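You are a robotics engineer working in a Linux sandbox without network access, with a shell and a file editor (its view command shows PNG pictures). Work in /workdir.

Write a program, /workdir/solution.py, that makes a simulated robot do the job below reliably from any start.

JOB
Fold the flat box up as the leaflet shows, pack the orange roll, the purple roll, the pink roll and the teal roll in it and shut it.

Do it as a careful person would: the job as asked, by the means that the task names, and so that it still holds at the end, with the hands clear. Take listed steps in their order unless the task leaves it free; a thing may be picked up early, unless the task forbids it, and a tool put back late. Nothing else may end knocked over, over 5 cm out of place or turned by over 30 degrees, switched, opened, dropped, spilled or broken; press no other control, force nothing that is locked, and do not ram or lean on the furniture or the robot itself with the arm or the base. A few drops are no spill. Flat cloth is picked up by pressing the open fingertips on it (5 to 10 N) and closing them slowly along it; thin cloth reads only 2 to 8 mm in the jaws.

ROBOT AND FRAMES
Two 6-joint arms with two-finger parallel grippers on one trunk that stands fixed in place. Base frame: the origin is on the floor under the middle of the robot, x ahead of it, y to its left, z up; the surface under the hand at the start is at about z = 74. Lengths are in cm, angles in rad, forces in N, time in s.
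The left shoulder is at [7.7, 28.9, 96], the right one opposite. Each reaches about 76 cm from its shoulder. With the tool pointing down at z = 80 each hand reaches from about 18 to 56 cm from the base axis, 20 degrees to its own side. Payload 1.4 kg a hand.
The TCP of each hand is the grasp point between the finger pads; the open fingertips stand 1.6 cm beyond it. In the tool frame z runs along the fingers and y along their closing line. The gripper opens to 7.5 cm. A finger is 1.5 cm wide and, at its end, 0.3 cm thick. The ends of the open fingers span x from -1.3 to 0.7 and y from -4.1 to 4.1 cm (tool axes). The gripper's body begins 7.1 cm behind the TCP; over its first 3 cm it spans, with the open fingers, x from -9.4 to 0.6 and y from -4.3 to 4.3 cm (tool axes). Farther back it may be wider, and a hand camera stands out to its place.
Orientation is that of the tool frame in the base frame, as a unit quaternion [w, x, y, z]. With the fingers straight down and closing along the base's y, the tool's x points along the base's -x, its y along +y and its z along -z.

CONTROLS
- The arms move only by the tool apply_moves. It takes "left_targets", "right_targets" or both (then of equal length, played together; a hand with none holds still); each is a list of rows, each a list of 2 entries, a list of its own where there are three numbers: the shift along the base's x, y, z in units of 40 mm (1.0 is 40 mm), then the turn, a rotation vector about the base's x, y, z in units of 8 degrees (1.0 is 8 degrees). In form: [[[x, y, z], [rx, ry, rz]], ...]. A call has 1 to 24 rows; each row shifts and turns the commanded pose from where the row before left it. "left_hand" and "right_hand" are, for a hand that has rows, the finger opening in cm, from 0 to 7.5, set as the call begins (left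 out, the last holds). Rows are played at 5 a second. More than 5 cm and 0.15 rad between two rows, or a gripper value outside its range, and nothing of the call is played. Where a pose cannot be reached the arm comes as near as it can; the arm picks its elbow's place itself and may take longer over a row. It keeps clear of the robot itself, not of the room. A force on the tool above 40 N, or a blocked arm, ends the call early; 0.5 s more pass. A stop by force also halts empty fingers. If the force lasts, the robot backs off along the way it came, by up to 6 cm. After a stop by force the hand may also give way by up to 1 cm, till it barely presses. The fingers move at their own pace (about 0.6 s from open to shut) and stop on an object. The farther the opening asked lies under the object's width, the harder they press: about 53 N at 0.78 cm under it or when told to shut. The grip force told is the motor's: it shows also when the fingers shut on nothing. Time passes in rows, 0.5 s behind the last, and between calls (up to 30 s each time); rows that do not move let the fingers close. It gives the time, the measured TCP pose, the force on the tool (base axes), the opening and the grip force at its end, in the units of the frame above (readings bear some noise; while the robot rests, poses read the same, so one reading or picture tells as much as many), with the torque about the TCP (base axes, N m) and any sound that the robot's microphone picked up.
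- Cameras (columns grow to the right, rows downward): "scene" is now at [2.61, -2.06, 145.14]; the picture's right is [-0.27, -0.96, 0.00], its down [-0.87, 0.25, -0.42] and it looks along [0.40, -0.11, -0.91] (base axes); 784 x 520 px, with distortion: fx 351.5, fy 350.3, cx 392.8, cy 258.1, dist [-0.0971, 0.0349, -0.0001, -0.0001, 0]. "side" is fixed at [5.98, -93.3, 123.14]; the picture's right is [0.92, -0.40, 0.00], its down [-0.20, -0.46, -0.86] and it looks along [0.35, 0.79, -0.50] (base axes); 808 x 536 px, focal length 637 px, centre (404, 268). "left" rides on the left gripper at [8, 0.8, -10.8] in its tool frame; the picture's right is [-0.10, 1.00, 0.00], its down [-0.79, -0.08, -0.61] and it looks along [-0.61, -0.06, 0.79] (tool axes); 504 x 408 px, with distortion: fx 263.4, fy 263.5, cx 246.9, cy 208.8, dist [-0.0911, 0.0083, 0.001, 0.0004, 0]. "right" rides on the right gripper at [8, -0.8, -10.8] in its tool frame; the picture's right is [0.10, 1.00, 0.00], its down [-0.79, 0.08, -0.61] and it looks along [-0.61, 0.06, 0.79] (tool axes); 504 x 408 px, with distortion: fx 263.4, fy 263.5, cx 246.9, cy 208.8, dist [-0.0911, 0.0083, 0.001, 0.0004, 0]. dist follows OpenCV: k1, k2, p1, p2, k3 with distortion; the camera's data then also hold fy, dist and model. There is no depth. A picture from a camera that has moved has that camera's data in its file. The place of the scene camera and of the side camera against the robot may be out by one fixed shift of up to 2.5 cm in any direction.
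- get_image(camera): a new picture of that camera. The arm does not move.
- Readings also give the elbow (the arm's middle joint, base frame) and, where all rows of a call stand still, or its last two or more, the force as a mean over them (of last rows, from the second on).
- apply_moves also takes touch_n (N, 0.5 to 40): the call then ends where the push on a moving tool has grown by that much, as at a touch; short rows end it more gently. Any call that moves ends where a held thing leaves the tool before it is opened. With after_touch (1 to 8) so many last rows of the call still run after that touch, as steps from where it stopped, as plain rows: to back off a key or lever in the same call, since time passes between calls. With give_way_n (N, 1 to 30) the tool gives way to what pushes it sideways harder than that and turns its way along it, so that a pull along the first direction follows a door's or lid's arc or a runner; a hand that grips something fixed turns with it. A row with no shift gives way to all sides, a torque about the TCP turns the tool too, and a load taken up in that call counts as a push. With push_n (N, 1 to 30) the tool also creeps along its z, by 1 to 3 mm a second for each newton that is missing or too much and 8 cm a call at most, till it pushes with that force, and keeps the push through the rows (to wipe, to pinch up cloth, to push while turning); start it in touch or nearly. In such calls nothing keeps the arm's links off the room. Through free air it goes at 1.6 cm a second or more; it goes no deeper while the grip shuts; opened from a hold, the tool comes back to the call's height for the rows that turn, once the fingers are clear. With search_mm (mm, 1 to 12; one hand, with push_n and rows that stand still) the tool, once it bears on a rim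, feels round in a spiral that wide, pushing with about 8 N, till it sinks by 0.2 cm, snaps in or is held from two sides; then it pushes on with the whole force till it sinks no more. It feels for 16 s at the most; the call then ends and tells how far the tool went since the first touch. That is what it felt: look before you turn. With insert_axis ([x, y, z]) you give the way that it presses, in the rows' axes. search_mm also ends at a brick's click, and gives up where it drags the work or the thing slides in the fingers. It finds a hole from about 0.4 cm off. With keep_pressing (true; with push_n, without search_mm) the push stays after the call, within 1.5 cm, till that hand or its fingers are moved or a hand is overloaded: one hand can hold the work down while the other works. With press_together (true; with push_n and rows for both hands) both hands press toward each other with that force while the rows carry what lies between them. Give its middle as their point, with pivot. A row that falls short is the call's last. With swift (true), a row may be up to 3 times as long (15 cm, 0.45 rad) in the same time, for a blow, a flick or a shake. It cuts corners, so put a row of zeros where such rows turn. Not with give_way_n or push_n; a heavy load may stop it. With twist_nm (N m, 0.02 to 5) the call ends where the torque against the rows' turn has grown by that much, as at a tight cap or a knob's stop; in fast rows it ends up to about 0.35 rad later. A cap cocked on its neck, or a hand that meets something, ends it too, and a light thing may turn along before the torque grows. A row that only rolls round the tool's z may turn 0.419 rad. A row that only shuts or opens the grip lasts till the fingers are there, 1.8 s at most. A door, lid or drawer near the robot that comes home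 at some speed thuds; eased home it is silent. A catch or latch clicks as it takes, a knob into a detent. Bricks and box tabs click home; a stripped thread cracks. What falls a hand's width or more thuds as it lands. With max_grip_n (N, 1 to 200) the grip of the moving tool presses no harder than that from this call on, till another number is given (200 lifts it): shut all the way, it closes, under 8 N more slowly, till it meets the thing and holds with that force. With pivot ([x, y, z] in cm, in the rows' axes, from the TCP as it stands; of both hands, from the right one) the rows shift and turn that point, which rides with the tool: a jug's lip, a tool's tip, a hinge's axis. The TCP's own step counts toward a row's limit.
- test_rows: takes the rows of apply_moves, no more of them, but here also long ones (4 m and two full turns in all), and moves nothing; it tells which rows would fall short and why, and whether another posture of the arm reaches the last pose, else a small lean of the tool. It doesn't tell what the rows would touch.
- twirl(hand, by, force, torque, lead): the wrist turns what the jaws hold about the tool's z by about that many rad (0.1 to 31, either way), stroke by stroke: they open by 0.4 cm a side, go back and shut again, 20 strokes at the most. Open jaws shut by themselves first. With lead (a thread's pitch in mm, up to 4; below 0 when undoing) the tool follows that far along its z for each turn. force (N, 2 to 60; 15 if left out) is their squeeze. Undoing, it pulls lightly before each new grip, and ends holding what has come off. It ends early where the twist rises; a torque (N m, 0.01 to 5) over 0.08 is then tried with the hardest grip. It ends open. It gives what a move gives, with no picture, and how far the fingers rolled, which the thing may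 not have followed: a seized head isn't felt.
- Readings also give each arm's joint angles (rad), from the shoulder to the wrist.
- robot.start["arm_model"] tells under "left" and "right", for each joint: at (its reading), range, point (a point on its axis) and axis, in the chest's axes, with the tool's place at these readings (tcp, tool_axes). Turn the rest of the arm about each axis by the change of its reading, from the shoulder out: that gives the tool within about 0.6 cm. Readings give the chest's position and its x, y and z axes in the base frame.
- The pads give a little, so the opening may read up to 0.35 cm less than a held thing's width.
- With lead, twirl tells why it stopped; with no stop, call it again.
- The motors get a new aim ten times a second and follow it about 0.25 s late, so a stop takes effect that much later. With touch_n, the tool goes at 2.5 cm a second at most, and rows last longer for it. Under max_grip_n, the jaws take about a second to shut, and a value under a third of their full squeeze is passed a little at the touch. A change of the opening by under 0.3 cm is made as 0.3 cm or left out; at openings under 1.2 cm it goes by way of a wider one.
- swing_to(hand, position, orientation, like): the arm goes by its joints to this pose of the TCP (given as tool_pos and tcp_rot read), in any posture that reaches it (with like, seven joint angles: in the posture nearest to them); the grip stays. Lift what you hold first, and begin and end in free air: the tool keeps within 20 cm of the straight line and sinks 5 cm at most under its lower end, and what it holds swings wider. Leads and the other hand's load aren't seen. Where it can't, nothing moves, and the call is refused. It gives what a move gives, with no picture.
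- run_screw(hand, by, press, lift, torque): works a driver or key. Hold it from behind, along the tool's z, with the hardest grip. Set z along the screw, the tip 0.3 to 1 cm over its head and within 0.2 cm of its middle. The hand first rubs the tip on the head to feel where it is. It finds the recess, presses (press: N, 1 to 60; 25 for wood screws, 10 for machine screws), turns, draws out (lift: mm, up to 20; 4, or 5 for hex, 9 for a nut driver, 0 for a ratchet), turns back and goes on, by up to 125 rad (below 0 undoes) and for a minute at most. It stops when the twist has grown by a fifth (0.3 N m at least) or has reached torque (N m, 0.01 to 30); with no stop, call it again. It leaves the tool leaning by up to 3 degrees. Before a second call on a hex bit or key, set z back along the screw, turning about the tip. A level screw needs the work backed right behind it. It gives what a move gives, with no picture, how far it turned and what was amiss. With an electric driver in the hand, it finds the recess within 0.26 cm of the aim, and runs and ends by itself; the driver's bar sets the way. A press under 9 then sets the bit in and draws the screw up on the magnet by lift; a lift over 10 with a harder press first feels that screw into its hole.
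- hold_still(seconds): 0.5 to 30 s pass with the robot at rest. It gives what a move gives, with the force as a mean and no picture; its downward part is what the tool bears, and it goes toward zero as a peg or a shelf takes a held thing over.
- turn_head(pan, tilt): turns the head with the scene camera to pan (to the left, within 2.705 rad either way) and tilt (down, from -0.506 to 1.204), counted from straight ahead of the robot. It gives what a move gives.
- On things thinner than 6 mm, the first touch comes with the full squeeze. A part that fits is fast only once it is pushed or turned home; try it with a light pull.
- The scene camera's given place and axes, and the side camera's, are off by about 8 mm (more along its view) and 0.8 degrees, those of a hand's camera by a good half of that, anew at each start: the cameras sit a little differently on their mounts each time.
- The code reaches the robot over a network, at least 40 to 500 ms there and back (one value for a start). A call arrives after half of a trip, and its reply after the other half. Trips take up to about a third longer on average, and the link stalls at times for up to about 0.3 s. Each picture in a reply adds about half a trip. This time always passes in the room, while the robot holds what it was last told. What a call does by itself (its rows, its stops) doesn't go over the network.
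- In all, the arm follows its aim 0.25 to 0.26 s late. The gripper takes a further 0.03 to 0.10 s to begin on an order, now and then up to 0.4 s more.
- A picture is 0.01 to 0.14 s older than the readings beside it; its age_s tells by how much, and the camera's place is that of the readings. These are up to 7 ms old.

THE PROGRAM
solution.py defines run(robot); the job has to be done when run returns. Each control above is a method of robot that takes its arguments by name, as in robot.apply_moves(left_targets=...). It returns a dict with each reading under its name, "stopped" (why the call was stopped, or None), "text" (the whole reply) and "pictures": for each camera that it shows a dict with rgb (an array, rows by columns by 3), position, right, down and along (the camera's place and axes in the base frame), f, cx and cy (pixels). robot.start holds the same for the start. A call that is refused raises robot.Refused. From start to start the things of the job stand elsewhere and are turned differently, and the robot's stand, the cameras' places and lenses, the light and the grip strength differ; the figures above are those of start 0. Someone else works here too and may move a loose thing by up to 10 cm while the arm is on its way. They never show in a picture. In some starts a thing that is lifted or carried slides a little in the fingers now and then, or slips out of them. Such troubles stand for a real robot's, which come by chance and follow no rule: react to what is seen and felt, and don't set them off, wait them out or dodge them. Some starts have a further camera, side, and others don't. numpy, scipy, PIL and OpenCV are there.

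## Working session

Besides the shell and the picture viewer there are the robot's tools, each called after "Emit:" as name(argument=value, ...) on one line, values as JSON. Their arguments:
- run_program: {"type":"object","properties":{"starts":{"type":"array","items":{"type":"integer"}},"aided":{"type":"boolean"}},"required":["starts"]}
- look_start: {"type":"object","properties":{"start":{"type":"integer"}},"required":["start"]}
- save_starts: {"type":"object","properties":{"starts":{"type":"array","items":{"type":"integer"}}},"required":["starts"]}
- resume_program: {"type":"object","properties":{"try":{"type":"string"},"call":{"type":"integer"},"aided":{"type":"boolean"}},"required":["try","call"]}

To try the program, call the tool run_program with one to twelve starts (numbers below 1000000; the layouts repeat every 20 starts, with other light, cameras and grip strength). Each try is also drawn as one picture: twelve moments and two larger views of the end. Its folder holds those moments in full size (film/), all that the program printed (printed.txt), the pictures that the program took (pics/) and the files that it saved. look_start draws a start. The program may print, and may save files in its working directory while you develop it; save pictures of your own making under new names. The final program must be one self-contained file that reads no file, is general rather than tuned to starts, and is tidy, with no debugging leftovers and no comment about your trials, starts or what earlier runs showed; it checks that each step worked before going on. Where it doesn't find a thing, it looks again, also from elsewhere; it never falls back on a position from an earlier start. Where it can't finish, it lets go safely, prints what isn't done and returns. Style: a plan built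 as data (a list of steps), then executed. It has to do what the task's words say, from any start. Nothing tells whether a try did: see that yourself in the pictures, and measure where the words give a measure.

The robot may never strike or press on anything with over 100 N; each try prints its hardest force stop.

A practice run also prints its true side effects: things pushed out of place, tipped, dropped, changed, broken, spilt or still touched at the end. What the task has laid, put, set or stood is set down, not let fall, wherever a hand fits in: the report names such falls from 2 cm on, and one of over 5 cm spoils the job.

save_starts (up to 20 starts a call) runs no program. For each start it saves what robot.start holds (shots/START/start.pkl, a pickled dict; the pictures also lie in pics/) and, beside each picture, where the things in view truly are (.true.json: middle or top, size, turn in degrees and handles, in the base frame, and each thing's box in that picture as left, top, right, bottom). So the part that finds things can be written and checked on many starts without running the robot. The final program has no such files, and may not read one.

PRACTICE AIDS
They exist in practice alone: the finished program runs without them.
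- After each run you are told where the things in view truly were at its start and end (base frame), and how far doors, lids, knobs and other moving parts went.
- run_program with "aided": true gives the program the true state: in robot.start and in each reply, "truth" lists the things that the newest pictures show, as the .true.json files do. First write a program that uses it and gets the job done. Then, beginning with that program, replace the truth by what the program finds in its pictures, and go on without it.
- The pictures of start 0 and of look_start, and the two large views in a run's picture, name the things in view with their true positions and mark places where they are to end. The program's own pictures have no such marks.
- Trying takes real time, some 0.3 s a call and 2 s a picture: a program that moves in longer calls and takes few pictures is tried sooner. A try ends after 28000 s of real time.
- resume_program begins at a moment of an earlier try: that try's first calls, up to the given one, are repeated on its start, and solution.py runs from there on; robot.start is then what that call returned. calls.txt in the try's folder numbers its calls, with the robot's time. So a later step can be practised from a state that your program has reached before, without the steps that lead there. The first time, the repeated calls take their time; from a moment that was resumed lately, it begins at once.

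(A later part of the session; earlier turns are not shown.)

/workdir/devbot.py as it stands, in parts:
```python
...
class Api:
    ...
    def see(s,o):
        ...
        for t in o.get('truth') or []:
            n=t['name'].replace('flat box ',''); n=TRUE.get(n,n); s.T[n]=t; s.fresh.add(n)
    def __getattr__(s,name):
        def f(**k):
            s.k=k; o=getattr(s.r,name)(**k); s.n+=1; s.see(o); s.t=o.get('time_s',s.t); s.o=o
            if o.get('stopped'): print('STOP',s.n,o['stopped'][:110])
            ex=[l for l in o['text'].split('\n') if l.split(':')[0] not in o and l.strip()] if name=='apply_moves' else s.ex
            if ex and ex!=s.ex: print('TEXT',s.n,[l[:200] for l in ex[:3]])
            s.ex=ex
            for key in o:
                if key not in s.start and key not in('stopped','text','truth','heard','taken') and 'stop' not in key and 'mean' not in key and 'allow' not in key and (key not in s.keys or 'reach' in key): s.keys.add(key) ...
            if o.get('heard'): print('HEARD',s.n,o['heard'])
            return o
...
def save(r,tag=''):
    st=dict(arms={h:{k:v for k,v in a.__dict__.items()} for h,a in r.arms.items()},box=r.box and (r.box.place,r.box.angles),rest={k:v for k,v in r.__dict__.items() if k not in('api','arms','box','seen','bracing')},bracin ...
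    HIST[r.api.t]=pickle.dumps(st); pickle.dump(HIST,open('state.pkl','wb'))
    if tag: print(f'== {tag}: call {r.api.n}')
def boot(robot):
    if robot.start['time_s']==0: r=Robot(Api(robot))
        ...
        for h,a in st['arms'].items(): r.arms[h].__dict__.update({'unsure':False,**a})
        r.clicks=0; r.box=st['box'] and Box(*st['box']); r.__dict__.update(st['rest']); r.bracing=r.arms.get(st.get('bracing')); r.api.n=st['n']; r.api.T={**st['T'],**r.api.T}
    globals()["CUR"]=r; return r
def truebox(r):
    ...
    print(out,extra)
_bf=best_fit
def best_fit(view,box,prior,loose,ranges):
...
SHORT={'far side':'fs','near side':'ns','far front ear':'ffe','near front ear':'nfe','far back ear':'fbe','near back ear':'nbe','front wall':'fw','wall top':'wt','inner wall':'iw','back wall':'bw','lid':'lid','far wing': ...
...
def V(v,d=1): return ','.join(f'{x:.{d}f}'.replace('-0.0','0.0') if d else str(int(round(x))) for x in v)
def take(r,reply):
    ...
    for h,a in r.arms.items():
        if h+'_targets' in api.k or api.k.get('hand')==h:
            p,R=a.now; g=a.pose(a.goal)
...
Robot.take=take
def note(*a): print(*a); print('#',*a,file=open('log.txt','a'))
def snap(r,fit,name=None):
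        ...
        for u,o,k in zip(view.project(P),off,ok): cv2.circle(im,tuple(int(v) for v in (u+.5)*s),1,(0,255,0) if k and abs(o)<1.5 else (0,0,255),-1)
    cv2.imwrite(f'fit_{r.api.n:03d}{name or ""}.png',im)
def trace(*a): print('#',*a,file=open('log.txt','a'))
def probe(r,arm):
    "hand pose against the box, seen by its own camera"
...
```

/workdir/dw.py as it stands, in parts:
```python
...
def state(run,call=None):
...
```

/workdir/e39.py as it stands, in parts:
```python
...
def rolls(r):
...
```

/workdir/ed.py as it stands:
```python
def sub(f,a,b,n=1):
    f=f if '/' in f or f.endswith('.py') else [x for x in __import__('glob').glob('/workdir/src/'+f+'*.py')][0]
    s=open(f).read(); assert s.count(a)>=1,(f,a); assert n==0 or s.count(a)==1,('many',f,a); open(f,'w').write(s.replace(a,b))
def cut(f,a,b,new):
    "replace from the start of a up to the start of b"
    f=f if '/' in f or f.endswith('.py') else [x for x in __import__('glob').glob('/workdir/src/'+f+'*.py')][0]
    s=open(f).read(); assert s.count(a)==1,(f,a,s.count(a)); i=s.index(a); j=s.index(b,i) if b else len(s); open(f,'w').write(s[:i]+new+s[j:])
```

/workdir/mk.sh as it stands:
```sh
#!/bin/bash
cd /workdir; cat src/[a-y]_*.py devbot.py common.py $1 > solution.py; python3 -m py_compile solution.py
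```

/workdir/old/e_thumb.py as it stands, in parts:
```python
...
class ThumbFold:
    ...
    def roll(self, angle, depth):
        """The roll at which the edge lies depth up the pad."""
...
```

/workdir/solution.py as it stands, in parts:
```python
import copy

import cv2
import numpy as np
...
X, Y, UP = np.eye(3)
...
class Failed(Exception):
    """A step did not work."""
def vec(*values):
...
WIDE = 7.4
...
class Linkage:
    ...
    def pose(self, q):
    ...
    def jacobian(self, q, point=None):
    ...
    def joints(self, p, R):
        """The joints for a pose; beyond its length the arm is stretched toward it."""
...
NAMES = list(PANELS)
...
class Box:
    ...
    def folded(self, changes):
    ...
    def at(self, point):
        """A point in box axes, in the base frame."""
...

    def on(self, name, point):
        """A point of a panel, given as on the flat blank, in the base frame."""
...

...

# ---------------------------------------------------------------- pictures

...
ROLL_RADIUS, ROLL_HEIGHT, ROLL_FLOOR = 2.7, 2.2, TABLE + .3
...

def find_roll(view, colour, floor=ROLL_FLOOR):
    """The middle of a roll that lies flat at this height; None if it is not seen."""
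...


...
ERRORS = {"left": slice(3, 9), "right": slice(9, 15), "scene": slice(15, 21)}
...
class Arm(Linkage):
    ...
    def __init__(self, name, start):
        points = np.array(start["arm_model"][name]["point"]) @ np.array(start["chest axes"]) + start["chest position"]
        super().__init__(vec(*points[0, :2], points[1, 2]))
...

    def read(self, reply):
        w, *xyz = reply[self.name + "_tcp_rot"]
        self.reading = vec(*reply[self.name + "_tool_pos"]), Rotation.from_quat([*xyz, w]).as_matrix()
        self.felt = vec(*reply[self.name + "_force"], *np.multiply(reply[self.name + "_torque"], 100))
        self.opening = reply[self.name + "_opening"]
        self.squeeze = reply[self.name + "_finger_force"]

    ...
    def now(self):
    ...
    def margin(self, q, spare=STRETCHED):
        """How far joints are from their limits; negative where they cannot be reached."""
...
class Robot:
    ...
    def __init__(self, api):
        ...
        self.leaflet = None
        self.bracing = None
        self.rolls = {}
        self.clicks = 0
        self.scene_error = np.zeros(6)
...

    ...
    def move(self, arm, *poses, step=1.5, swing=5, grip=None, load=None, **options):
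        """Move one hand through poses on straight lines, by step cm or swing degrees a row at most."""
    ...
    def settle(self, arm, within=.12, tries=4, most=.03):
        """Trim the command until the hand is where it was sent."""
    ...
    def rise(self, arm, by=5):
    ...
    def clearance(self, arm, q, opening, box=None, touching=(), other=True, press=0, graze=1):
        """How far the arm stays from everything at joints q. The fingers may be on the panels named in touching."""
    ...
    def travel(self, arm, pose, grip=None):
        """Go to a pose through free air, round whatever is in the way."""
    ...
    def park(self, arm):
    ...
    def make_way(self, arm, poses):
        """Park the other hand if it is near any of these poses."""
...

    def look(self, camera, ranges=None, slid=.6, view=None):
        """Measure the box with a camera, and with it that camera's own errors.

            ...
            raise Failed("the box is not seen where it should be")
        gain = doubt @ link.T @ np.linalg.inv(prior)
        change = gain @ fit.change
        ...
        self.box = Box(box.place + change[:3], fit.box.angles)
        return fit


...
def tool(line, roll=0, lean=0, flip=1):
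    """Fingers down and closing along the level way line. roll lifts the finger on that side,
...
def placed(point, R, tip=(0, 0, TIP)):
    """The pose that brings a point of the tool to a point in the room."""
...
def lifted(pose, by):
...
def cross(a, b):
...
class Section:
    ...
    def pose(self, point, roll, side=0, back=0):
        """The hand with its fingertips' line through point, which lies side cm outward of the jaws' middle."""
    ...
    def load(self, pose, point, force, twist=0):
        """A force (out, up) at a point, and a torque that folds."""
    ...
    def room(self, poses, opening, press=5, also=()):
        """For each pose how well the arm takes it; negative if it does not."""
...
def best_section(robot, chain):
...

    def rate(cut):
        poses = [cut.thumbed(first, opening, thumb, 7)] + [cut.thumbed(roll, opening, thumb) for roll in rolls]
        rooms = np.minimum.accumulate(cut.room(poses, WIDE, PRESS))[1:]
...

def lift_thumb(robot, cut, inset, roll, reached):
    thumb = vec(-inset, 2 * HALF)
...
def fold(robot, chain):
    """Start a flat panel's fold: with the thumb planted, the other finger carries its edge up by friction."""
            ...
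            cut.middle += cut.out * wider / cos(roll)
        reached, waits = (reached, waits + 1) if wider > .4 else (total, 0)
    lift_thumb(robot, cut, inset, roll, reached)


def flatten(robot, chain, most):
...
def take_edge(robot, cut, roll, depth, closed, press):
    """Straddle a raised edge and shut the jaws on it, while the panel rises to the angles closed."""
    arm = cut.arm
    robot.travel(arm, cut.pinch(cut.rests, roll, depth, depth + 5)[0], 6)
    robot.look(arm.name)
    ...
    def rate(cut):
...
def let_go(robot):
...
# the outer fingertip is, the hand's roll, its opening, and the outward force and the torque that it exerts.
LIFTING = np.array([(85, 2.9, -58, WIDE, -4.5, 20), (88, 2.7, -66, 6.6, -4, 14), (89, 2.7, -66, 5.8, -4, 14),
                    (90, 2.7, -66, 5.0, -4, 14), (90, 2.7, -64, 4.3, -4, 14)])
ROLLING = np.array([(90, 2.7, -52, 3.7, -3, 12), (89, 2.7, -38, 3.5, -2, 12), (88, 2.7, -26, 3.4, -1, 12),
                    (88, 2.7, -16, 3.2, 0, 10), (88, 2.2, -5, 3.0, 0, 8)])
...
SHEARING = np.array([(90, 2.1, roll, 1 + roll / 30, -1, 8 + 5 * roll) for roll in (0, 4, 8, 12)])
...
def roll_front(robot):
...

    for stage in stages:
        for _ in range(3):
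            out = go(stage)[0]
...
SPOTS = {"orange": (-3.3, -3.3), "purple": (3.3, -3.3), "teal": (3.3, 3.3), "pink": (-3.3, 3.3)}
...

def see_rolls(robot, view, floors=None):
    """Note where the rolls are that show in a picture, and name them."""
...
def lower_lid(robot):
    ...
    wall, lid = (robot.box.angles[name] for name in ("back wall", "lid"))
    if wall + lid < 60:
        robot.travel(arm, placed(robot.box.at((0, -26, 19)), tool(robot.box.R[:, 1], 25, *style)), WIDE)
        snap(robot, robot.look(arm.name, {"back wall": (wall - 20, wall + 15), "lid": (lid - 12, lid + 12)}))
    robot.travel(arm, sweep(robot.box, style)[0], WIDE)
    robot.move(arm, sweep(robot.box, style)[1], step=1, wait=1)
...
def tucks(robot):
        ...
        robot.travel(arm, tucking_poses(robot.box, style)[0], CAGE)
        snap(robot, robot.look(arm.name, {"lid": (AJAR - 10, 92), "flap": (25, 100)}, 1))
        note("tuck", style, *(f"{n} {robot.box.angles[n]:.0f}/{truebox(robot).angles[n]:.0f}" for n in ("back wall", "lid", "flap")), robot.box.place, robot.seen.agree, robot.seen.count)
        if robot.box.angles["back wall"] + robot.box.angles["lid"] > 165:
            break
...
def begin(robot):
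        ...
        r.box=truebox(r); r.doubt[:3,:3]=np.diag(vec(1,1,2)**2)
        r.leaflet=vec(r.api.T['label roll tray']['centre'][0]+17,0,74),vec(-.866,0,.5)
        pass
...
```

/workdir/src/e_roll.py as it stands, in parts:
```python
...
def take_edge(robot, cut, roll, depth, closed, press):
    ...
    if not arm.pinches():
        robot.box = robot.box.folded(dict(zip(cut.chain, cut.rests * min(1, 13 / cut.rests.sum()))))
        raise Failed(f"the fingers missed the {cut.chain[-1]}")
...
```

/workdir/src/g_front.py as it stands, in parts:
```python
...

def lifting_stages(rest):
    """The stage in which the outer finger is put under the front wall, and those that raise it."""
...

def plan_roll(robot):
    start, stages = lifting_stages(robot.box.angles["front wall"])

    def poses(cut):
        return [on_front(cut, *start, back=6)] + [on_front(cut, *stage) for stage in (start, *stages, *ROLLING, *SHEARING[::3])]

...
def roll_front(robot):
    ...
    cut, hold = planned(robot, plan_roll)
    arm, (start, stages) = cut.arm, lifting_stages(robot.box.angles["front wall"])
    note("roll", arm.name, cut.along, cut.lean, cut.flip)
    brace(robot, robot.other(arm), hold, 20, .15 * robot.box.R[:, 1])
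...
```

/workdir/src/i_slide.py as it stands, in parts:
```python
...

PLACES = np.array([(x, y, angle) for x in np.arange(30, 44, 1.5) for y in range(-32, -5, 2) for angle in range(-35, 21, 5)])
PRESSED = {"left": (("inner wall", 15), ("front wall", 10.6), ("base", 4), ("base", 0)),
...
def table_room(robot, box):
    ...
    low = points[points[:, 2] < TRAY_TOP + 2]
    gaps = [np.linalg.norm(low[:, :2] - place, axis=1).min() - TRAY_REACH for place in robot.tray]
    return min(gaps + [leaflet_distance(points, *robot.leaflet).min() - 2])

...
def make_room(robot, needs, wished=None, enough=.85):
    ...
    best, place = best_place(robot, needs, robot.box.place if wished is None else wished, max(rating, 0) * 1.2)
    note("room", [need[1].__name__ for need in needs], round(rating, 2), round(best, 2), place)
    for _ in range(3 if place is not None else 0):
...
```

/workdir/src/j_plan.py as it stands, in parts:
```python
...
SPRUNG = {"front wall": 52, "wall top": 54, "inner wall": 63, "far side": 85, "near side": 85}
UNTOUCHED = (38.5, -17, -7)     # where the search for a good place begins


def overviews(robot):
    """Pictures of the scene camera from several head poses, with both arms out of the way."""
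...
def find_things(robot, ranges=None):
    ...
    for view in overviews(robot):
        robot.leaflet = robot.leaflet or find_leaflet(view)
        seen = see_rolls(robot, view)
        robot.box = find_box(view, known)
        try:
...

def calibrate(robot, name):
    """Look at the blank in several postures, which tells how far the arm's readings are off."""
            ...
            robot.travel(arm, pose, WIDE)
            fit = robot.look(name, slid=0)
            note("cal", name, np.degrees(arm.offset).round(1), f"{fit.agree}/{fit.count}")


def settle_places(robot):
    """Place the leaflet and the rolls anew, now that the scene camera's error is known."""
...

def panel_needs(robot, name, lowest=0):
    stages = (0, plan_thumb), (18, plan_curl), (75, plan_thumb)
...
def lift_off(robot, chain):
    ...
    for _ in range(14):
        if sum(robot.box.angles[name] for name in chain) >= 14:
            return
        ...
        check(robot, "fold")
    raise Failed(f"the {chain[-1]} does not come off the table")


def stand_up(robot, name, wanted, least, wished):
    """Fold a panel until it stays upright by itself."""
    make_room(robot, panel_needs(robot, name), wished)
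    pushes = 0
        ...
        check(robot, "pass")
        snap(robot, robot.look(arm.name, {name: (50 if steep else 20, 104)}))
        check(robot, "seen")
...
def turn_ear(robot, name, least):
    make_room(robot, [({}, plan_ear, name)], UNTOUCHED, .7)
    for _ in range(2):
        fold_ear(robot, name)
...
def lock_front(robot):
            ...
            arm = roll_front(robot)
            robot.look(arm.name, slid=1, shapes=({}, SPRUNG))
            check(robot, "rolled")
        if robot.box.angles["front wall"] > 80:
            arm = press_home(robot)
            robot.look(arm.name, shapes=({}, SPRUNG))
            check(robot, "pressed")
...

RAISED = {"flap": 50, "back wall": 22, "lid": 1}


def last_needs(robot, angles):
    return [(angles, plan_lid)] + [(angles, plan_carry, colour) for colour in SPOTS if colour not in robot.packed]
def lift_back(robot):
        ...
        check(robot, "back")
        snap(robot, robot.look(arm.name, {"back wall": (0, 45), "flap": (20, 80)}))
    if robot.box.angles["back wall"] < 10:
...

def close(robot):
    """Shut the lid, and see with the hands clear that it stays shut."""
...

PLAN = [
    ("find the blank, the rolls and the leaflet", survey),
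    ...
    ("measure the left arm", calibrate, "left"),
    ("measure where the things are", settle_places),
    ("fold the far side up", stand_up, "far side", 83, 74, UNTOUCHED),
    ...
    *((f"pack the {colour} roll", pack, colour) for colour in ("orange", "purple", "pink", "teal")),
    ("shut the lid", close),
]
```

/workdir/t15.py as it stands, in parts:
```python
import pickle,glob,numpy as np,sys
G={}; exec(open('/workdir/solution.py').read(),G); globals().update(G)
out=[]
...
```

```bash
cd /workdir && python3 - <<'EOF'
from ed import *
sub('a_geom','import copy\n','import copy\nimport itertools\n')
sub('a_geom','''    def on(self, name, point):''','''    def local(self, place):
        """A place on the table, in box axes."""
        return (place[:2] - self.place[:2]) @ self.R[:2, :2]

    def on(self, name, point):''')
cut('c_robot','    def look(self, camera','        gain = doubt @ link.T','''    def look(self, camera, ranges=None, slid=.6, guesses=None, view=None):
        """Measure the box with a camera, and with it that camera's own errors. Returns the view, placed against the box.

        ranges gives for each crease in doubt the span that its angle may lie in, slid is how far the box may have moved,
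        and guesses are boxes to choose from.
        """
        view, ranges, arm = view or self.view(camera), ranges or {}, self.arms.get(camera)
        tries = []
        for box in guesses or [self.box]:
            link = np.zeros((6, 21))
            link[:, :3] = -np.array([[*X, 0, 0, 0], [*Y, 0, 0, 0], np.radians([*np.cross(UP, view.eye - box.origin), *UP])]).T
            link[:, ERRORS[camera]] = arm.jacobian(arm.q, view.eye) if arm else np.eye(6)
            loose = {name: 3.0 for name in NAMES[1:] if arm and box.angles[name] and name not in ranges}
            for far in (slid, 2.5 + slid):
                doubt = self.doubt + np.diag(np.r_[far, far, 3 * far, np.zeros(18)] ** 2)
                prior = link @ doubt @ link.T + np.diag(vec(.15, .15, .15, .007, .007, .007) ** 2)
                fit = best_fit(view, box, prior, loose, ranges)
                tries.append((fit.score - 8 * (far > slid), box, link, fit, doubt, prior))
                if fit.agree > .8 * fit.count:
                    break
        _, box, link, fit, doubt, prior = max(tries, key=lambda each: each[0])
        looked(self, camera, fit, tries)
        if not fit.good:
            raise Failed("the box is not seen where it should be")
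''')
sub('c_robot','''        return fit
''','''        fit.view.eye, fit.view.R = carried((fit.view.eye, fit.view.R), box, self.box, "base")
        return fit.view
''')
# ---- roll_front from a fixed start
cut('g_front','def lifting_stages(','    def rate(cut):\n        room = cut.room(poses','''def plan_roll(robot):
    def poses(cut):
        return [on_front(cut, *UNDER, back=6)] + [on_front(cut, *stage) for stage in (UNDER, *LIFTING, *ROLLING, *SHEARING[::3])]

''')
cut('g_front','LIFTING = np.array','ROLLING','''UNDER = vec(17, 3.1, -45, WIDE, 0, 0)
LIFTING = np.array([(47, 3.0, -49, WIDE, -4, 20), (66, 3.0, -54, WIDE, -5, 20), (85, 2.9, -58, WIDE, -5.5, 20),
                    (88, 2.7, -66, 6.6, -4, 14), (89, 2.7, -66, 5.8, -4, 14), (90, 2.7, -66, 5.0, -4, 14), (90, 2.7, -64, 4.3, -4, 14)])
''')
sub('g_front','''    arm, (start, stages) = cut.arm, lifting_stages(robot.box.angles["front wall"])
''','''    arm = cut.arm
''')
sub('g_front','*start','*UNDER',0)
sub('g_front','for stage in stages:','for stage in LIFTING:')
sub('e_roll','''dict(zip(cut.chain, cut.rests * min(1, 13 / cut.rests.sum()))))''','''dict.fromkeys(cut.chain, 2 / len(cut.chain)))''')
sub('e_roll','''        reached, waits = (reached, waits + 1) if wider > .4 else (total, 0)
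    lift_thumb(robot, cut, inset, roll, reached)
''','''        reached, waits = (reached, waits + 1) if wider > .4 else (total, 0)
    lift_thumb(robot, cut, inset, roll, reached)
    return arm
''')
# ---- packing
cut('g_pack','def see_rolls(',None,'''def see_rolls(robot, view):
    """Note where the rolls are that show in a picture, and name them."""
    found = {colour: find_roll(view, colour) for colour in SPOTS}
    found = {colour: place for colour, place in found.items() if place is not None}
    robot.rolls.update(found)
    return found


def see_packed(robot, view):
    """Note which of the rolls in a picture lie at their places, clear of where the lid's wings and flap come down."""
    for colour, place in see_rolls(robot, view).items():
        place, leeway = robot.box.local(place), .5 * (colour in robot.packed)
        robot.packed.discard(colour)
        if np.abs(place).max() < 4.3 + leeway and np.linalg.norm(place - SPOTS[colour]) < 1.8 + leeway:
            robot.packed.add(colour)


def holds_roll(arm):
    return abs(arm.opening + .2 - 2 * ROLL_RADIUS) < .7


def set_down(robot, arm, pose):
    robot.move(arm, lifted(pose, OVER_WALLS - .5), lifted(pose, 2.9), step=.6, wait=1)
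    robot.settle(arm, .3)
    robot.move(arm, lifted(pose, -.4), step=.5, wait=3)
    robot.move(arm, grip=6.4, wait=4)
    robot.carrying = None
    robot.rise(arm, OVER_WALLS)


def carry(robot, colour):
    """Take a roll across its rim and set it down at its place in the box."""
    arm, lean, taking, putting = planned(robot, plan_carry, colour)
    note("pack", colour, arm.name, lean, taking, putting)
    expected, spot = robot.rolls[colour], vec(*SPOTS[colour], 0)
    robot.make_way(arm, [lifted(on_roll(*where, lean), 3) for where in ((expected, taking), (robot.box.at(spot), putting))])
    robot.travel(arm, lifted(on_roll(expected, taking, lean), OVER_WALLS), WIDE)
    if colour not in see_rolls(robot, robot.view(arm.name)) or np.linalg.norm(robot.rolls[colour] - expected) > 3:
        raise Failed(f"the {colour} roll is not where it was")
    grasp = on_roll(robot.rolls[colour], taking, lean)
    robot.move(arm, lifted(grasp, 2.6), step=1, wait=1)
    robot.settle(arm, .35)
    robot.move(arm, grasp, step=.6, wait=2)
    robot.move(arm, grip=0, squeeze=20, wait=6)
    if not holds_roll(arm):
        raise Failed(f"the fingers missed the {colour} roll")
    robot.carrying = arm, grasp
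    del robot.rolls[colour]
    robot.rise(arm, OVER_WALLS)
    robot.travel(arm, lifted(on_roll(robot.box.at(spot), putting, lean), OVER_WALLS))
    if not holds_roll(arm):
        raise Failed(f"the {colour} roll slipped")
    view = robot.view(arm.name)
    p, R = arm.now
    held = p + R @ ON_ROLL
    seen = find_roll(view, colour, held[2] - 1.45)
    askew = np.zeros(2) if seen is None else R[:2, 0] * np.clip((seen - held[:2]) @ R[:2, 0], -1.2, 1.2)
    trace("askew", askew, seen is None)
    robot.look(arm.name, view=view)
    set_down(robot, arm, on_roll(robot.box.at(spot)[:2] - askew, putting, lean))
    robot.move(arm, wait=1)
    see_packed(robot, robot.look(arm.name))
''')
sub('c_robot','        self.bracing = None\n','        self.bracing = None\n        self.carrying = None\n')
# ---- lid
sub('h_lid','''    if wall + lid < 60:
        robot.travel(arm, placed(robot.box.at((0, -26, 19)), tool(robot.box.R[:, 1], 25, *style)), WIDE)
        snap(robot, robot.look(arm.name, {"back wall": (wall - 20, wall + 15), "lid": (lid - 12, lid + 12)}))
''','''    if wall + lid < 60:
        robot.travel(arm, placed(robot.box.at((0, -26, 19)), tool(robot.box.R[:, 1], 25, *style)), WIDE)
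        robot.look(arm.name, {"back wall": (wall - 20, wall + 15), "lid": (lid - 12, lid + 12)})
''')
sub('h_lid','''        snap(robot, robot.look(arm.name, {"lid": (AJAR - 10, 92), "flap": (25, 100)}, 1))
        note("tuck", style, *(f"{n} {robot.box.angles[n]:.0f}/{truebox(robot).angles[n]:.0f}" for n in ("back wall", "lid", "flap")), robot.box.place, robot.seen.agree, robot.seen.count)
''','''        robot.look(arm.name, {"lid": (AJAR - 10, 92), "flap": (25, 100)}, 1)
        check(robot, f"tuck {style}")
''')
sub('i_slide','range(-35, 21, 5)','range(-45, 21, 5)')
sub('i_slide','''    gaps = [np.linalg.norm(low[:, :2] - place, axis=1).min() - TRAY_REACH for place in robot.tray]
''','''    rolls = [place for place in robot.rolls.values() if np.abs(robot.box.local(place)).max() > 8]
    gaps = [np.linalg.norm(low[:, :2] - place, axis=1).min() - TRAY_REACH for place in robot.tray + rolls]
''')
# ---- steps
cut('j_plan','def overviews(','def calibrate(','''def clear_hands(robot):
    """Put back a roll that is held, let go of the box and park both hands."""
    arm, grasp = robot.carrying or (None, None)
    if arm and holds_roll(arm):
        robot.travel(arm, lifted(grasp, OVER_WALLS))
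        set_down(robot, arm, grasp)
    robot.carrying = None
    for arm in sorted(robot.arms.values(), key=lambda arm: arm is robot.bracing):
        if arm is robot.bracing:
            let_go(robot)
        elif robot.box and robot.clearance(arm, arm.goal, arm.opening, other=False) < 1.5:
            robot.move(arm, grip=WIDE if arm.opening > 4 else 3.5, squeeze=200, wait=4)
            p, R = arm.pose(arm.goal)
            if arm.margin(arm.joints(p - 4 * R[:, 2], R), 0) > 0:
                robot.move(arm, (p - 4 * R[:, 2], R), step=1)
            robot.rise(arm)
    for name in ("right", "left"):
        robot.park(robot.arms[name])


def see_box(robot, view):
    """Find the box in a scene picture, wherever it has got to; the view, placed against it."""
    known = robot.box
    shapes = [known.folded(shape) for shape in LID_SHAPES] if known and known.angles["back wall"] > 10 else [known]
    guesses = [box for box in [find_box(view, shape) for shape in shapes] + shapes if box]
    if not guesses:
        raise Failed("the box cannot be seen")
    return robot.look("scene", slid=1.5, guesses=guesses, view=view)


def find_things(robot):
    """With the hands clear, find the box, the leaflet and the rolls; the head turns further if one is not seen."""
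    clear_hands(robot)
    robot.rolls = {colour: place for colour, place in robot.rolls.items() if colour in robot.packed}
    for pan, tilt in HEAD_POSES:
        robot.take(robot.api.turn_head(pan=pan, tilt=tilt))
        try:
            view = see_box(robot, robot.view("scene"))
        except Failed as trouble:
            missing = str(trouble)
            continue
        see_packed(robot, view)
        robot.leaflet = robot.leaflet or find_leaflet(view)
        missing = [f"the {colour} roll" for colour in SPOTS if colour not in robot.rolls] + ["the leaflet"] * (not robot.leaflet)
        if not missing:
            return
        missing = " and ".join(missing) + " cannot be seen"
    raise Failed(missing)


def survey(robot):
    robot.leaflet = None
    find_things(robot)
    robot.tray = list(robot.rolls.values())


''')
sub('j_plan','''            fit = robot.look(name, slid=0)
            note("cal", name, np.degrees(arm.offset).round(1), f"{fit.agree}/{fit.count}")
''','''            robot.look(name, slid=0)
    note("cal", name, np.degrees(arm.offset).round(1))
''')
cut('j_plan','def settle_places(','def panel_needs','')
sub('j_plan','panel_needs(robot, name, lowest=0)','panel_needs(robot, name)')
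cut('j_plan','''        if sum(robot.box.angles[name] for name in chain) >= 14:''','    raise Failed(f"the {chain[-1]} does not come','''        before = sum(robot.box.angles[name] for name in chain)
        if before >= 14:
            return
        arm = fold(robot, chain)
        check(robot, "fold")
        known = robot.box
        if sum(known.angles[name] for name in chain) < before + 1:
            robot.look(arm.name, {chain[0]: (0, 100)})
            check(robot, "stuck")
            if robot.box.angles[chain[0]] < 28:
                robot.box = robot.box.folded(known.angles)
''')
sub('j_plan','snap(robot, robot.look(arm.name, {name: (50 if steep else 20, 104)}))','robot.look(arm.name, {name: (50 if steep else 20, 104)})')
sub('j_plan','''    make_room(robot, [({}, plan_ear, name)], UNTOUCHED, .7)
''','''    make_room(robot, [({}, plan_ear, ear) for ear in EARS if robot.box.angles[ear] < 40], UNTOUCHED, .7)
''')
sub('j_plan','robot.look(arm.name, slid=1, shapes=({}, SPRUNG))','robot.look(arm.name, slid=1, guesses=[robot.box, robot.box.folded(SPRUNG)])')
sub('j_plan','robot.look(arm.name, shapes=({}, SPRUNG))','robot.look(arm.name, guesses=[robot.box, robot.box.folded(SPRUNG)])')
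sub('j_plan','snap(robot, robot.look(arm.name, {"back wall": (0, 45), "flap": (20, 80)}))','robot.look(arm.name, {"back wall": (0, 45), "flap": (20, 80)})')
sub('j_plan','''RAISED = {"flap": 50, "back wall": 22, "lid": 1}


''','')
sub('j_plan','UNTOUCHED = (','''RAISED = {"back wall": 22, "lid": 1, "flap": 50}
LID_SHAPES = RAISED, {"back wall": 50, "lid": 28, "flap": 50}, {"back wall": 54, "lid": 58, "flap": 50}, {"back wall": 89, "lid": 92, "flap": 86}
UNTOUCHED = (''')
cut('j_plan','def close(robot)','PLAN = [','''def pack(robot, *colours):
    for colour in colours:
        for _ in range(3):
            if colour not in robot.packed:
                carry(robot, colour)
        if np.abs(robot.box.local(robot.rolls.get(colour, (0, 99)))).max() > 5.6:
            raise Failed(f"the {colour} roll is not seen in the box")
        robot.packed.add(colour)


def is_shut(box):
    return box.angles["back wall"] + box.angles["lid"] > 165


def close(robot):
    """Shut the lid, and see with the hands clear that it stays shut."""
    if not is_shut(robot.box):
        make_room(robot, [({}, plan_lid)], (35, -12, 0), .6)
        shut_lid(robot)
        find_things(robot)
    if not is_shut(robot.box):
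        raise Failed("the lid springs open")


''')
sub('j_plan','"measure where the things are", settle_places','"measure again where the things are", survey')
sub('j_plan','''    ("shut the lid", close),
]
''','''    ("see that all rolls lie at their places", pack, *SPOTS),
    ("shut the lid", close),
]


def attempt(robot, text, action, *arguments):
    """Do a step; after a mishap, clear the hands, look round and try again. Tells whether it worked."""
    for again in range(5):
        try:
            if again and action is not survey:
                find_things(robot)
            action(robot, *arguments)
            return True
        except (Failed, robot.api.Refused) as trouble:
            print(f"Trying to {text}: {trouble}")
            check(robot, "failed")
    return False
''')
sub('g_pack','''        for _ in range(3):''','''XX''') if 0 else None
sub('j_plan','''            if colour not in robot.packed:
                carry(robot, colour)
''','''            if colour not in robot.packed and colour in robot.rolls:
                carry(robot, colour)
''')
# ---- dev harness
sub('devbot.py','''    def __getattr__(s,name):
''','''    def __getattr__(s,name):
        if name=='Refused': return s.r.Refused
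''')
sub('devbot.py',"if k not in('api','arms','box','seen','bracing')}","if k not in('api','arms','box','seen','bracing','carrying')}")
sub('devbot.py',"for k,v in a.__dict__.items()}","for k,v in a.__dict__.items() if k!='first_view'}")
sub('devbot.py',"r.clicks=0;","r.clicks=0; r.carrying=None;")
cut('devbot.py','_bf=best_fit','SHORT=','''def looked(r,camera,fit,tries):
    if globals().get('MOCK'): return
    trace('look',camera,f'{fit.agree}/{fit.count}',V(fit.change[:3]),V(np.degrees(fit.change[3:])),[round(t[0]) for t in tries]); snap(r,fit)
    if 'flat box' in r.api.T:
        d={k:v for k,v in fit.view.__dict__.items() if k not in('brown','light','rgb')}
        pickle.dump((d,fit.box.place,fit.box.angles,truebox(r).angles,r.api.fresh),open(f'look_{r.api.n:04d}.pkl','wb'))
SAID={}
def check(r,tag):
    if 'flat box' in r.api.T and r.box and not globals().get('MOCK'):
        t=truebox(r); now={n:f'{t.angles[n]:.0f}/{r.box.angles[n]:.0f}' for n in SHORT}
        ch=[n for n in SHORT if np.abs(np.array([t.angles[n],r.box.angles[n]])-SAID.get(n,0)).max()>2.5]; SAID.update({n:np.array([t.angles[n],r.box.angles[n]]) for n in ch})
        note(r.api.n,tag,*(SHORT[n]+now[n] for n in ch),'B'+V(t.place,0),'d'+V(t.place-r.box.place))
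    else: note(r.api.n,tag,r.box and V(r.box.place,0))
''')
cut('devbot.py','def probe(',None,'')
sub('devbot.py',"f'fit_{r.api.n:03d}{name or \"\"}.png'","f'fit_{r.api.n:04d}{name or \"\"}.jpg'")
sub('devbot.py',"def note(*a): print(*a); print('#'","def note(*a): print(*a,file=open('notes.txt','a')); print('#'")
sub('devbot.py',"    if tag: print(f'== {tag}: call {r.api.n}')\n","")
EOF
sed -i "s/print('STOP'/note('STOP'/; s/print('TEXT'/note('TEXT'/; s/print('KEY'/note('KEY'/; s/print('HEARD'/note('HEARD'/" devbot.py
cat > common.py <<'EOF'
def run(robot):
    import time
    r=boot(robot)
    for k in range(getattr(r,'step',0),len(PLAN)):
        r.step=k; save(r); t=time.time()
        note('==',k,PLAN[k][0],'call',r.api.n)
        if k==globals().get('UNTIL'): return
        try: ok=attempt(r,*PLAN[k])
        except Exception: note(traceback.format_exc()); print(traceback.format_exc()[-600:]); return
        check(r,f'done {time.time()-t:.0f}s')
        if not ok: print('Not done from step',k,PLAN[k][0]); break
    else: print('all done')
    try: clear_hands(r)
    except Failed as e: print(e)
EOF
sed -i 's/            print(f"Trying to {text}: {trouble}")/&\n            note("FAILED", trouble)/' src/j_plan.py
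echo 'RESUME=""' > e42.py; ./mk.sh e42.py; cat > mock.py <<'EOF'
"""Dry run without physics or pictures. usage: mock.py start [call]"""
import sys,pickle,json,glob,os,copy,types,numpy as np,cv2
from scipy.spatial.transform import Rotation as Rt
G={'__name__':'sol'}; exec(compile(open('/workdir/solution.py').read(),'solution.py','exec'),G)
def frames():
    f=sys._getframe()
    while f: yield f; f=f.f_back
def inside(n): return next((f for f in frames() if f.f_code.co_name==n),None)
LEAF={0:(60.5,-21,-6),1:(64.5,-30.5,14),2:(60,-29.5,14),3:(67.5,-12,10),4:(59,-20,0),5:(52.5,-15,14),6:(58.5,-25.5,2),7:(55,-24.5,-2),8:(60,-30,4),9:(64,-18,8)}
class Refused(Exception): pass
class Mock:
    Refused=Refused
    def __init__(s,i):
        s.start=st=pickle.load(open(f'/workdir/shots/{i}/start.pkl','rb')); s.T=T={}
        for f in glob.glob(f'/workdir/shots/{i}/pics/*.true.json'):
            for t in json.load(open(f))['things']: T[t['name']]=t
        st['truth']=[]; s.o={k:copy.deepcopy(v) for k,v in st.items() if k not in('pictures','truth','arm_model')}; s.o['text']=''
        s.rolls={n[:-5]:np.array(t['centre'][:2]) for n,t in T.items() if n.endswith(' roll')}
    def reply(s):
        r=G.get('CUR'); f=inside('land'); s.o['heard']='click, click' if inside('press_home') else None
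        for h,a in r.arms.items():
            p,R=a.pose(a.aim); s.o[h+'_tool_pos']=list(p); s.o[h+'_tcp_rot']=list(np.roll(Rt.from_matrix(R).as_quat(),1)); s.o[h+"_force"]=[0,0,8 if f and f.f_locals.get('height',1)<.1 else 0]; s.o[h+'_torque']=[0,0,0]
        s.o['time_s']+=1; s.o['stopped']=None; return dict(s.o)
    def apply_moves(s,**k):
        for h in('left','right'):
            if h+'_hand' in k: assert h+'_targets' in k; s.o[h+'_opening']=k[h+'_hand'] or (5.2 if inside('carry') and not inside('slide') else .2)
            f=inside('fold')
            if f and h+'_targets' in k and 'opening' in f.f_locals and not inside('lift_thumb'): s.o[h+'_opening']=f.f_locals['opening']-.25
            assert len(k.get(h+'_targets',[]))<=24 and np.isfinite(np.array(k.get(h+'_targets',[0]))).all()
        f=inside('set_down')
        if f and inside('carry'): s.rolls[inside('carry').f_locals['colour']]=(f.f_locals['pose'][0]+f.f_locals['pose'][1]@G['ON_ROLL'])[:2]
        return s.reply()
    def swing_to(s,**k): return s.reply()
    hold_still=turn_head=swing_to
i=int(sys.argv[1]); m=Mock(i); tb=m.T['flat box']; rng=np.random.default_rng(int(os.environ.get('SEED',0)))
def look(r,camera,ranges=None,slid=.6,guesses=None,view=None):
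    r.box=r.box or G['Box']((*tb['centre'][:2],(tb['yaw']+360)%360-180))
    if inside('stand_up') and ranges and inside('stand_up').f_locals['name'].endswith('side'): r.box=r.box.folded({n:min(r.box.angles[n],81) for n in ranges})
    if camera!='scene' and not inside('calibrate'): r.box=G['Box'](r.box.place+rng.normal(0,1,3)*[.1,.1,.4]*(5 if inside('slide') else 1),r.box.angles)
G['Robot'].look=look; G['Robot'].view=lambda r,c:None; G['find_box']=lambda v,k:True; G['find_roll']=lambda v,c,*a:None if a else m.rolls[c]
L=LEAF.get(i,(m.T['label roll tray']['centre'][0]+19,m.T['label roll tray']['centre'][1]-33,5)); G['find_leaflet']=lambda v:(np.array([*L[:2],74.]),-G['turn'](G['UP'],L[2])@G['X'])
os.makedirs(f'/tmp/mock{i}',exist_ok=True); os.chdir(f'/tmp/mock{i}'); G['MOCK']=True; [os.remove(f) for f in glob.glob('*.txt')]
if len(sys.argv)>2:
    H=pickle.load(open(glob.glob(f'/workdir/runs/{G["RESUME"]}*/state.pkl')[0],'rb')); t=[t for t,v in H.items() if pickle.loads(v)['n']==int(sys.argv[2])][0]
    m.start['time_s']=m.o['time_s']=t
G['run'](m)
EOF
export OMP_NUM_THREADS=1 OPENBLAS_NUM_THREADS=1; (timeout 500 python3 mock.py 8 > /tmp/m8.txt 2>&1 &) ; time timeout 500 python3 mock.py 18; grep -v HEARD /tmp/mock18/notes.txt | cut -c1-150
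```

```text
all done
== 0 find the blank, the rolls and the leaflet call 0
4 done 0s 40,-10,-7
== 1 measure the right arm call 4
cal right [0. 0. 0. 0. 0. 0.]
11 done 1s 40,-10,-7
== 2 measure the left arm call 11
cal left [0. 0. 0. 0. 0. 0.]
15 done 1s 40,-10,-7
== 3 measure again where the things are call 15
18 done 0s 40,-10,-7
== 4 fold the far side up call 18
thumb ['far side'] right 0 0 -1 38.0 rest 0 inset 2.7 depth 0.0
39 fold 40,-10,-7
curl ['far side'] right 0 0 -1 -5.0 65.0 2.0
58 pass 40,-10,-7
58 seen 40,-10,-7
thumb ['far side'] right 0 0 -1 38.0 rest 81 inset 5.1 depth 2.4
82 pass 40,-10,-7
82 seen 39,-10,-7
thumb ['far side'] right 0 0 -1 38.0 rest 81 inset 5.1 depth 2.4
106 pass 39,-11,-7
106 seen 39,-10,-8
106 done 4s 39,-10,-8
== 5 fold the near side up call 106
thumb ['near side'] right 0 0 1 38.0 rest 0 inset 2.7 depth 0.0
126 fold 39,-10,-7
curl ['near side'] right 0 -30 1 -10.0 55.0 2.2
145 pass 39,-10,-8
145 seen 39,-11,-8
thumb ['near side'] right -1.5 0 1 38.0 rest 79 inset 5.0 depth 2.4
164 pass 39,-11,-8
164 seen 39,-11,-8
thumb ['near side'] right -1.5 0 1 38.0 rest 81 inset 5.1 depth 2.4
183 pass 39,-11,-7
183 seen 39,-11,-7
183 done 4s 39,-11,-7
== 6 fold the far back ear in call 183
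room ['plan_ear', 'plan_ear', 'plan_ear', 'plan_ear'] 0.43 1 [ 39. -16.  -5.]
slide [ 39.4 -10.6  -6.6] [ 39.   -16.    -6.61] {'right': array([0., 0., 0.])}
ear far back ear right [ 10.32 -11.95   0.  ] [-0.82  0.57  0.  ] 1 [  1.13 162.13]
brace left [-6.  15.5  0.3] [ 0.1 -0.2 -1. ]
219 done 9s 39,-15,-3
== 7 fold the far front ear in call 219
ear far front ear right [10.32 12.35  0.  ] [-1.  0.  0.] -1 [ 12.78 152.78]
brace left [-6.  15.5  0.3] [ 0.4 -0.6 -0.7]
247 done 7s 39,-15,-2
== 8 fold the near front ear in call 247
ear near front ear right [-10.32  12.35   0.  ] [0.98 0.21 0.  ] -1 [  2.95 163.95]
brace left [ 6.  15.5  0.3] [-0.  -0.7 -0.7]
275 done 5s 39,-15,-2
== 9 fold the near back ear in call 275
ear near back ear right [-10.32 -11.95   0.  ] [0.98 0.21 0.  ] 1 [  4. 165.]
289 done 1s 39,-15,-2
== 10 fold the front wall up call 289
thumb ['wall top', 'inner wall'] right -1.5 0 1 38.0 rest 0 inset 2.2 depth 0.0
313 fold 39,-15,-2
raise left 0 -30 1 30 1.7
brace right [-0.  -6.   0.3] [ 0.4  0.6 -0.7]
345 done 8s 39,-15,-2
== 11 roll the inner wall in and lock its tabs call 345
roll left 0 -20 1
373 rolled 39,-15,-1
390 pressed 39,-15,0
390 done 3s 39,-15,0
== 12 fold the far wing in call 390
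thumb ['far wing'] right 0 0 1 38.0 rest 0 inset 3.5 depth 0.0
411 fold 39,-15,0
curl ['far wing'] right 0 0 1 -10.0 60.0 1.7
430 pass 39,-15,-1
430 seen 38,-15,0
thumb ['far wing'] right 0 0 1 38.0 rest 82 inset 4.6 depth 1.9
451 pass 39,-15,0
451 seen 39,-15,0
451 done 3s 39,-15,0
== 13 fold the near wing in call 451
thumb ['near wing'] right 0 0 1 38.0 rest 0 inset 3.5 depth 0.0
473 fold 38,-15,1
curl ['near wing'] right 0 10 1 -10.0 50.0 1.7
490 pass 39,-15,0
490 seen 38,-15,0
thumb ['near wing'] right 0 0 1 38.0 rest 76 inset 4.6 depth 1.9
509 pass 38,-15,1
509 seen 38,-15,1
509 done 3s 38,-15,1
== 14 fold the flap in and the back wall up call 509
thumb ['flap'] right 0 0 -1 38.0 rest 0 inset 3.5 depth 0.0
529 fold 38,-15,1
back right 0 10 -1 63 1.6
brace left [-3.   1.   0.3] [ 0.2 -0.6 -0.7]
559 back 38,-15,1
559 done 7s 38,-15,2
== 15 pack the orange roll call 559
pack orange left -28 0 75
573 done 1s 38,-15,2
== 16 pack the purple roll call 573
pack purple right -21 90 60
587 done 2s 38,-15,1
== 17 pack the pink roll call 587
pack pink left -28 0 345
601 done 1s 38,-15,2
== 18 pack the teal roll call 601
pack teal right -28 120 135
616 done 1s 38,-15,2
== 19 see that all rolls lie at their places call 616
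616 done 0s 38,-15,2
== 20 shut the lid call 616
shut (-10, 1)
brace left [-0.   8.3  4.2] [ 0.  -0.7 -0.7]
651 tuck (10, -1) 38,-15,2
662 tuck (10, -1) 38,-15,2
674 done 6s 38,-15,2
real	1m12.350s
user	1m11.281s
sys	0m0.243s
```

```bash
cd /workdir && sleep 60; cat /tmp/m8.txt; grep -E "^(room|slide|FAILED|raise|roll|shut|back)" /tmp/mock8/notes.txt | cut -c1-170
```

```text
Traceback (most recent call last):
  File "/workdir/mock.py", line 41, in <module>
    L=LEAF.get(i,(m.T['label roll tray']['centre'][0]+19,m.T['label roll tray']['centre'][1]-33,5)); G['find_leaflet']=lambda v:(np.array([*L[:2],74.]),-G['turn'](G['UP'],L[2])@G['X'])
                  ~~~^^^^^^^^^^^^^^^^^^^
KeyError: 'label roll tray'
grep: /tmp/mock8/notes.txt: No such file or directory
```

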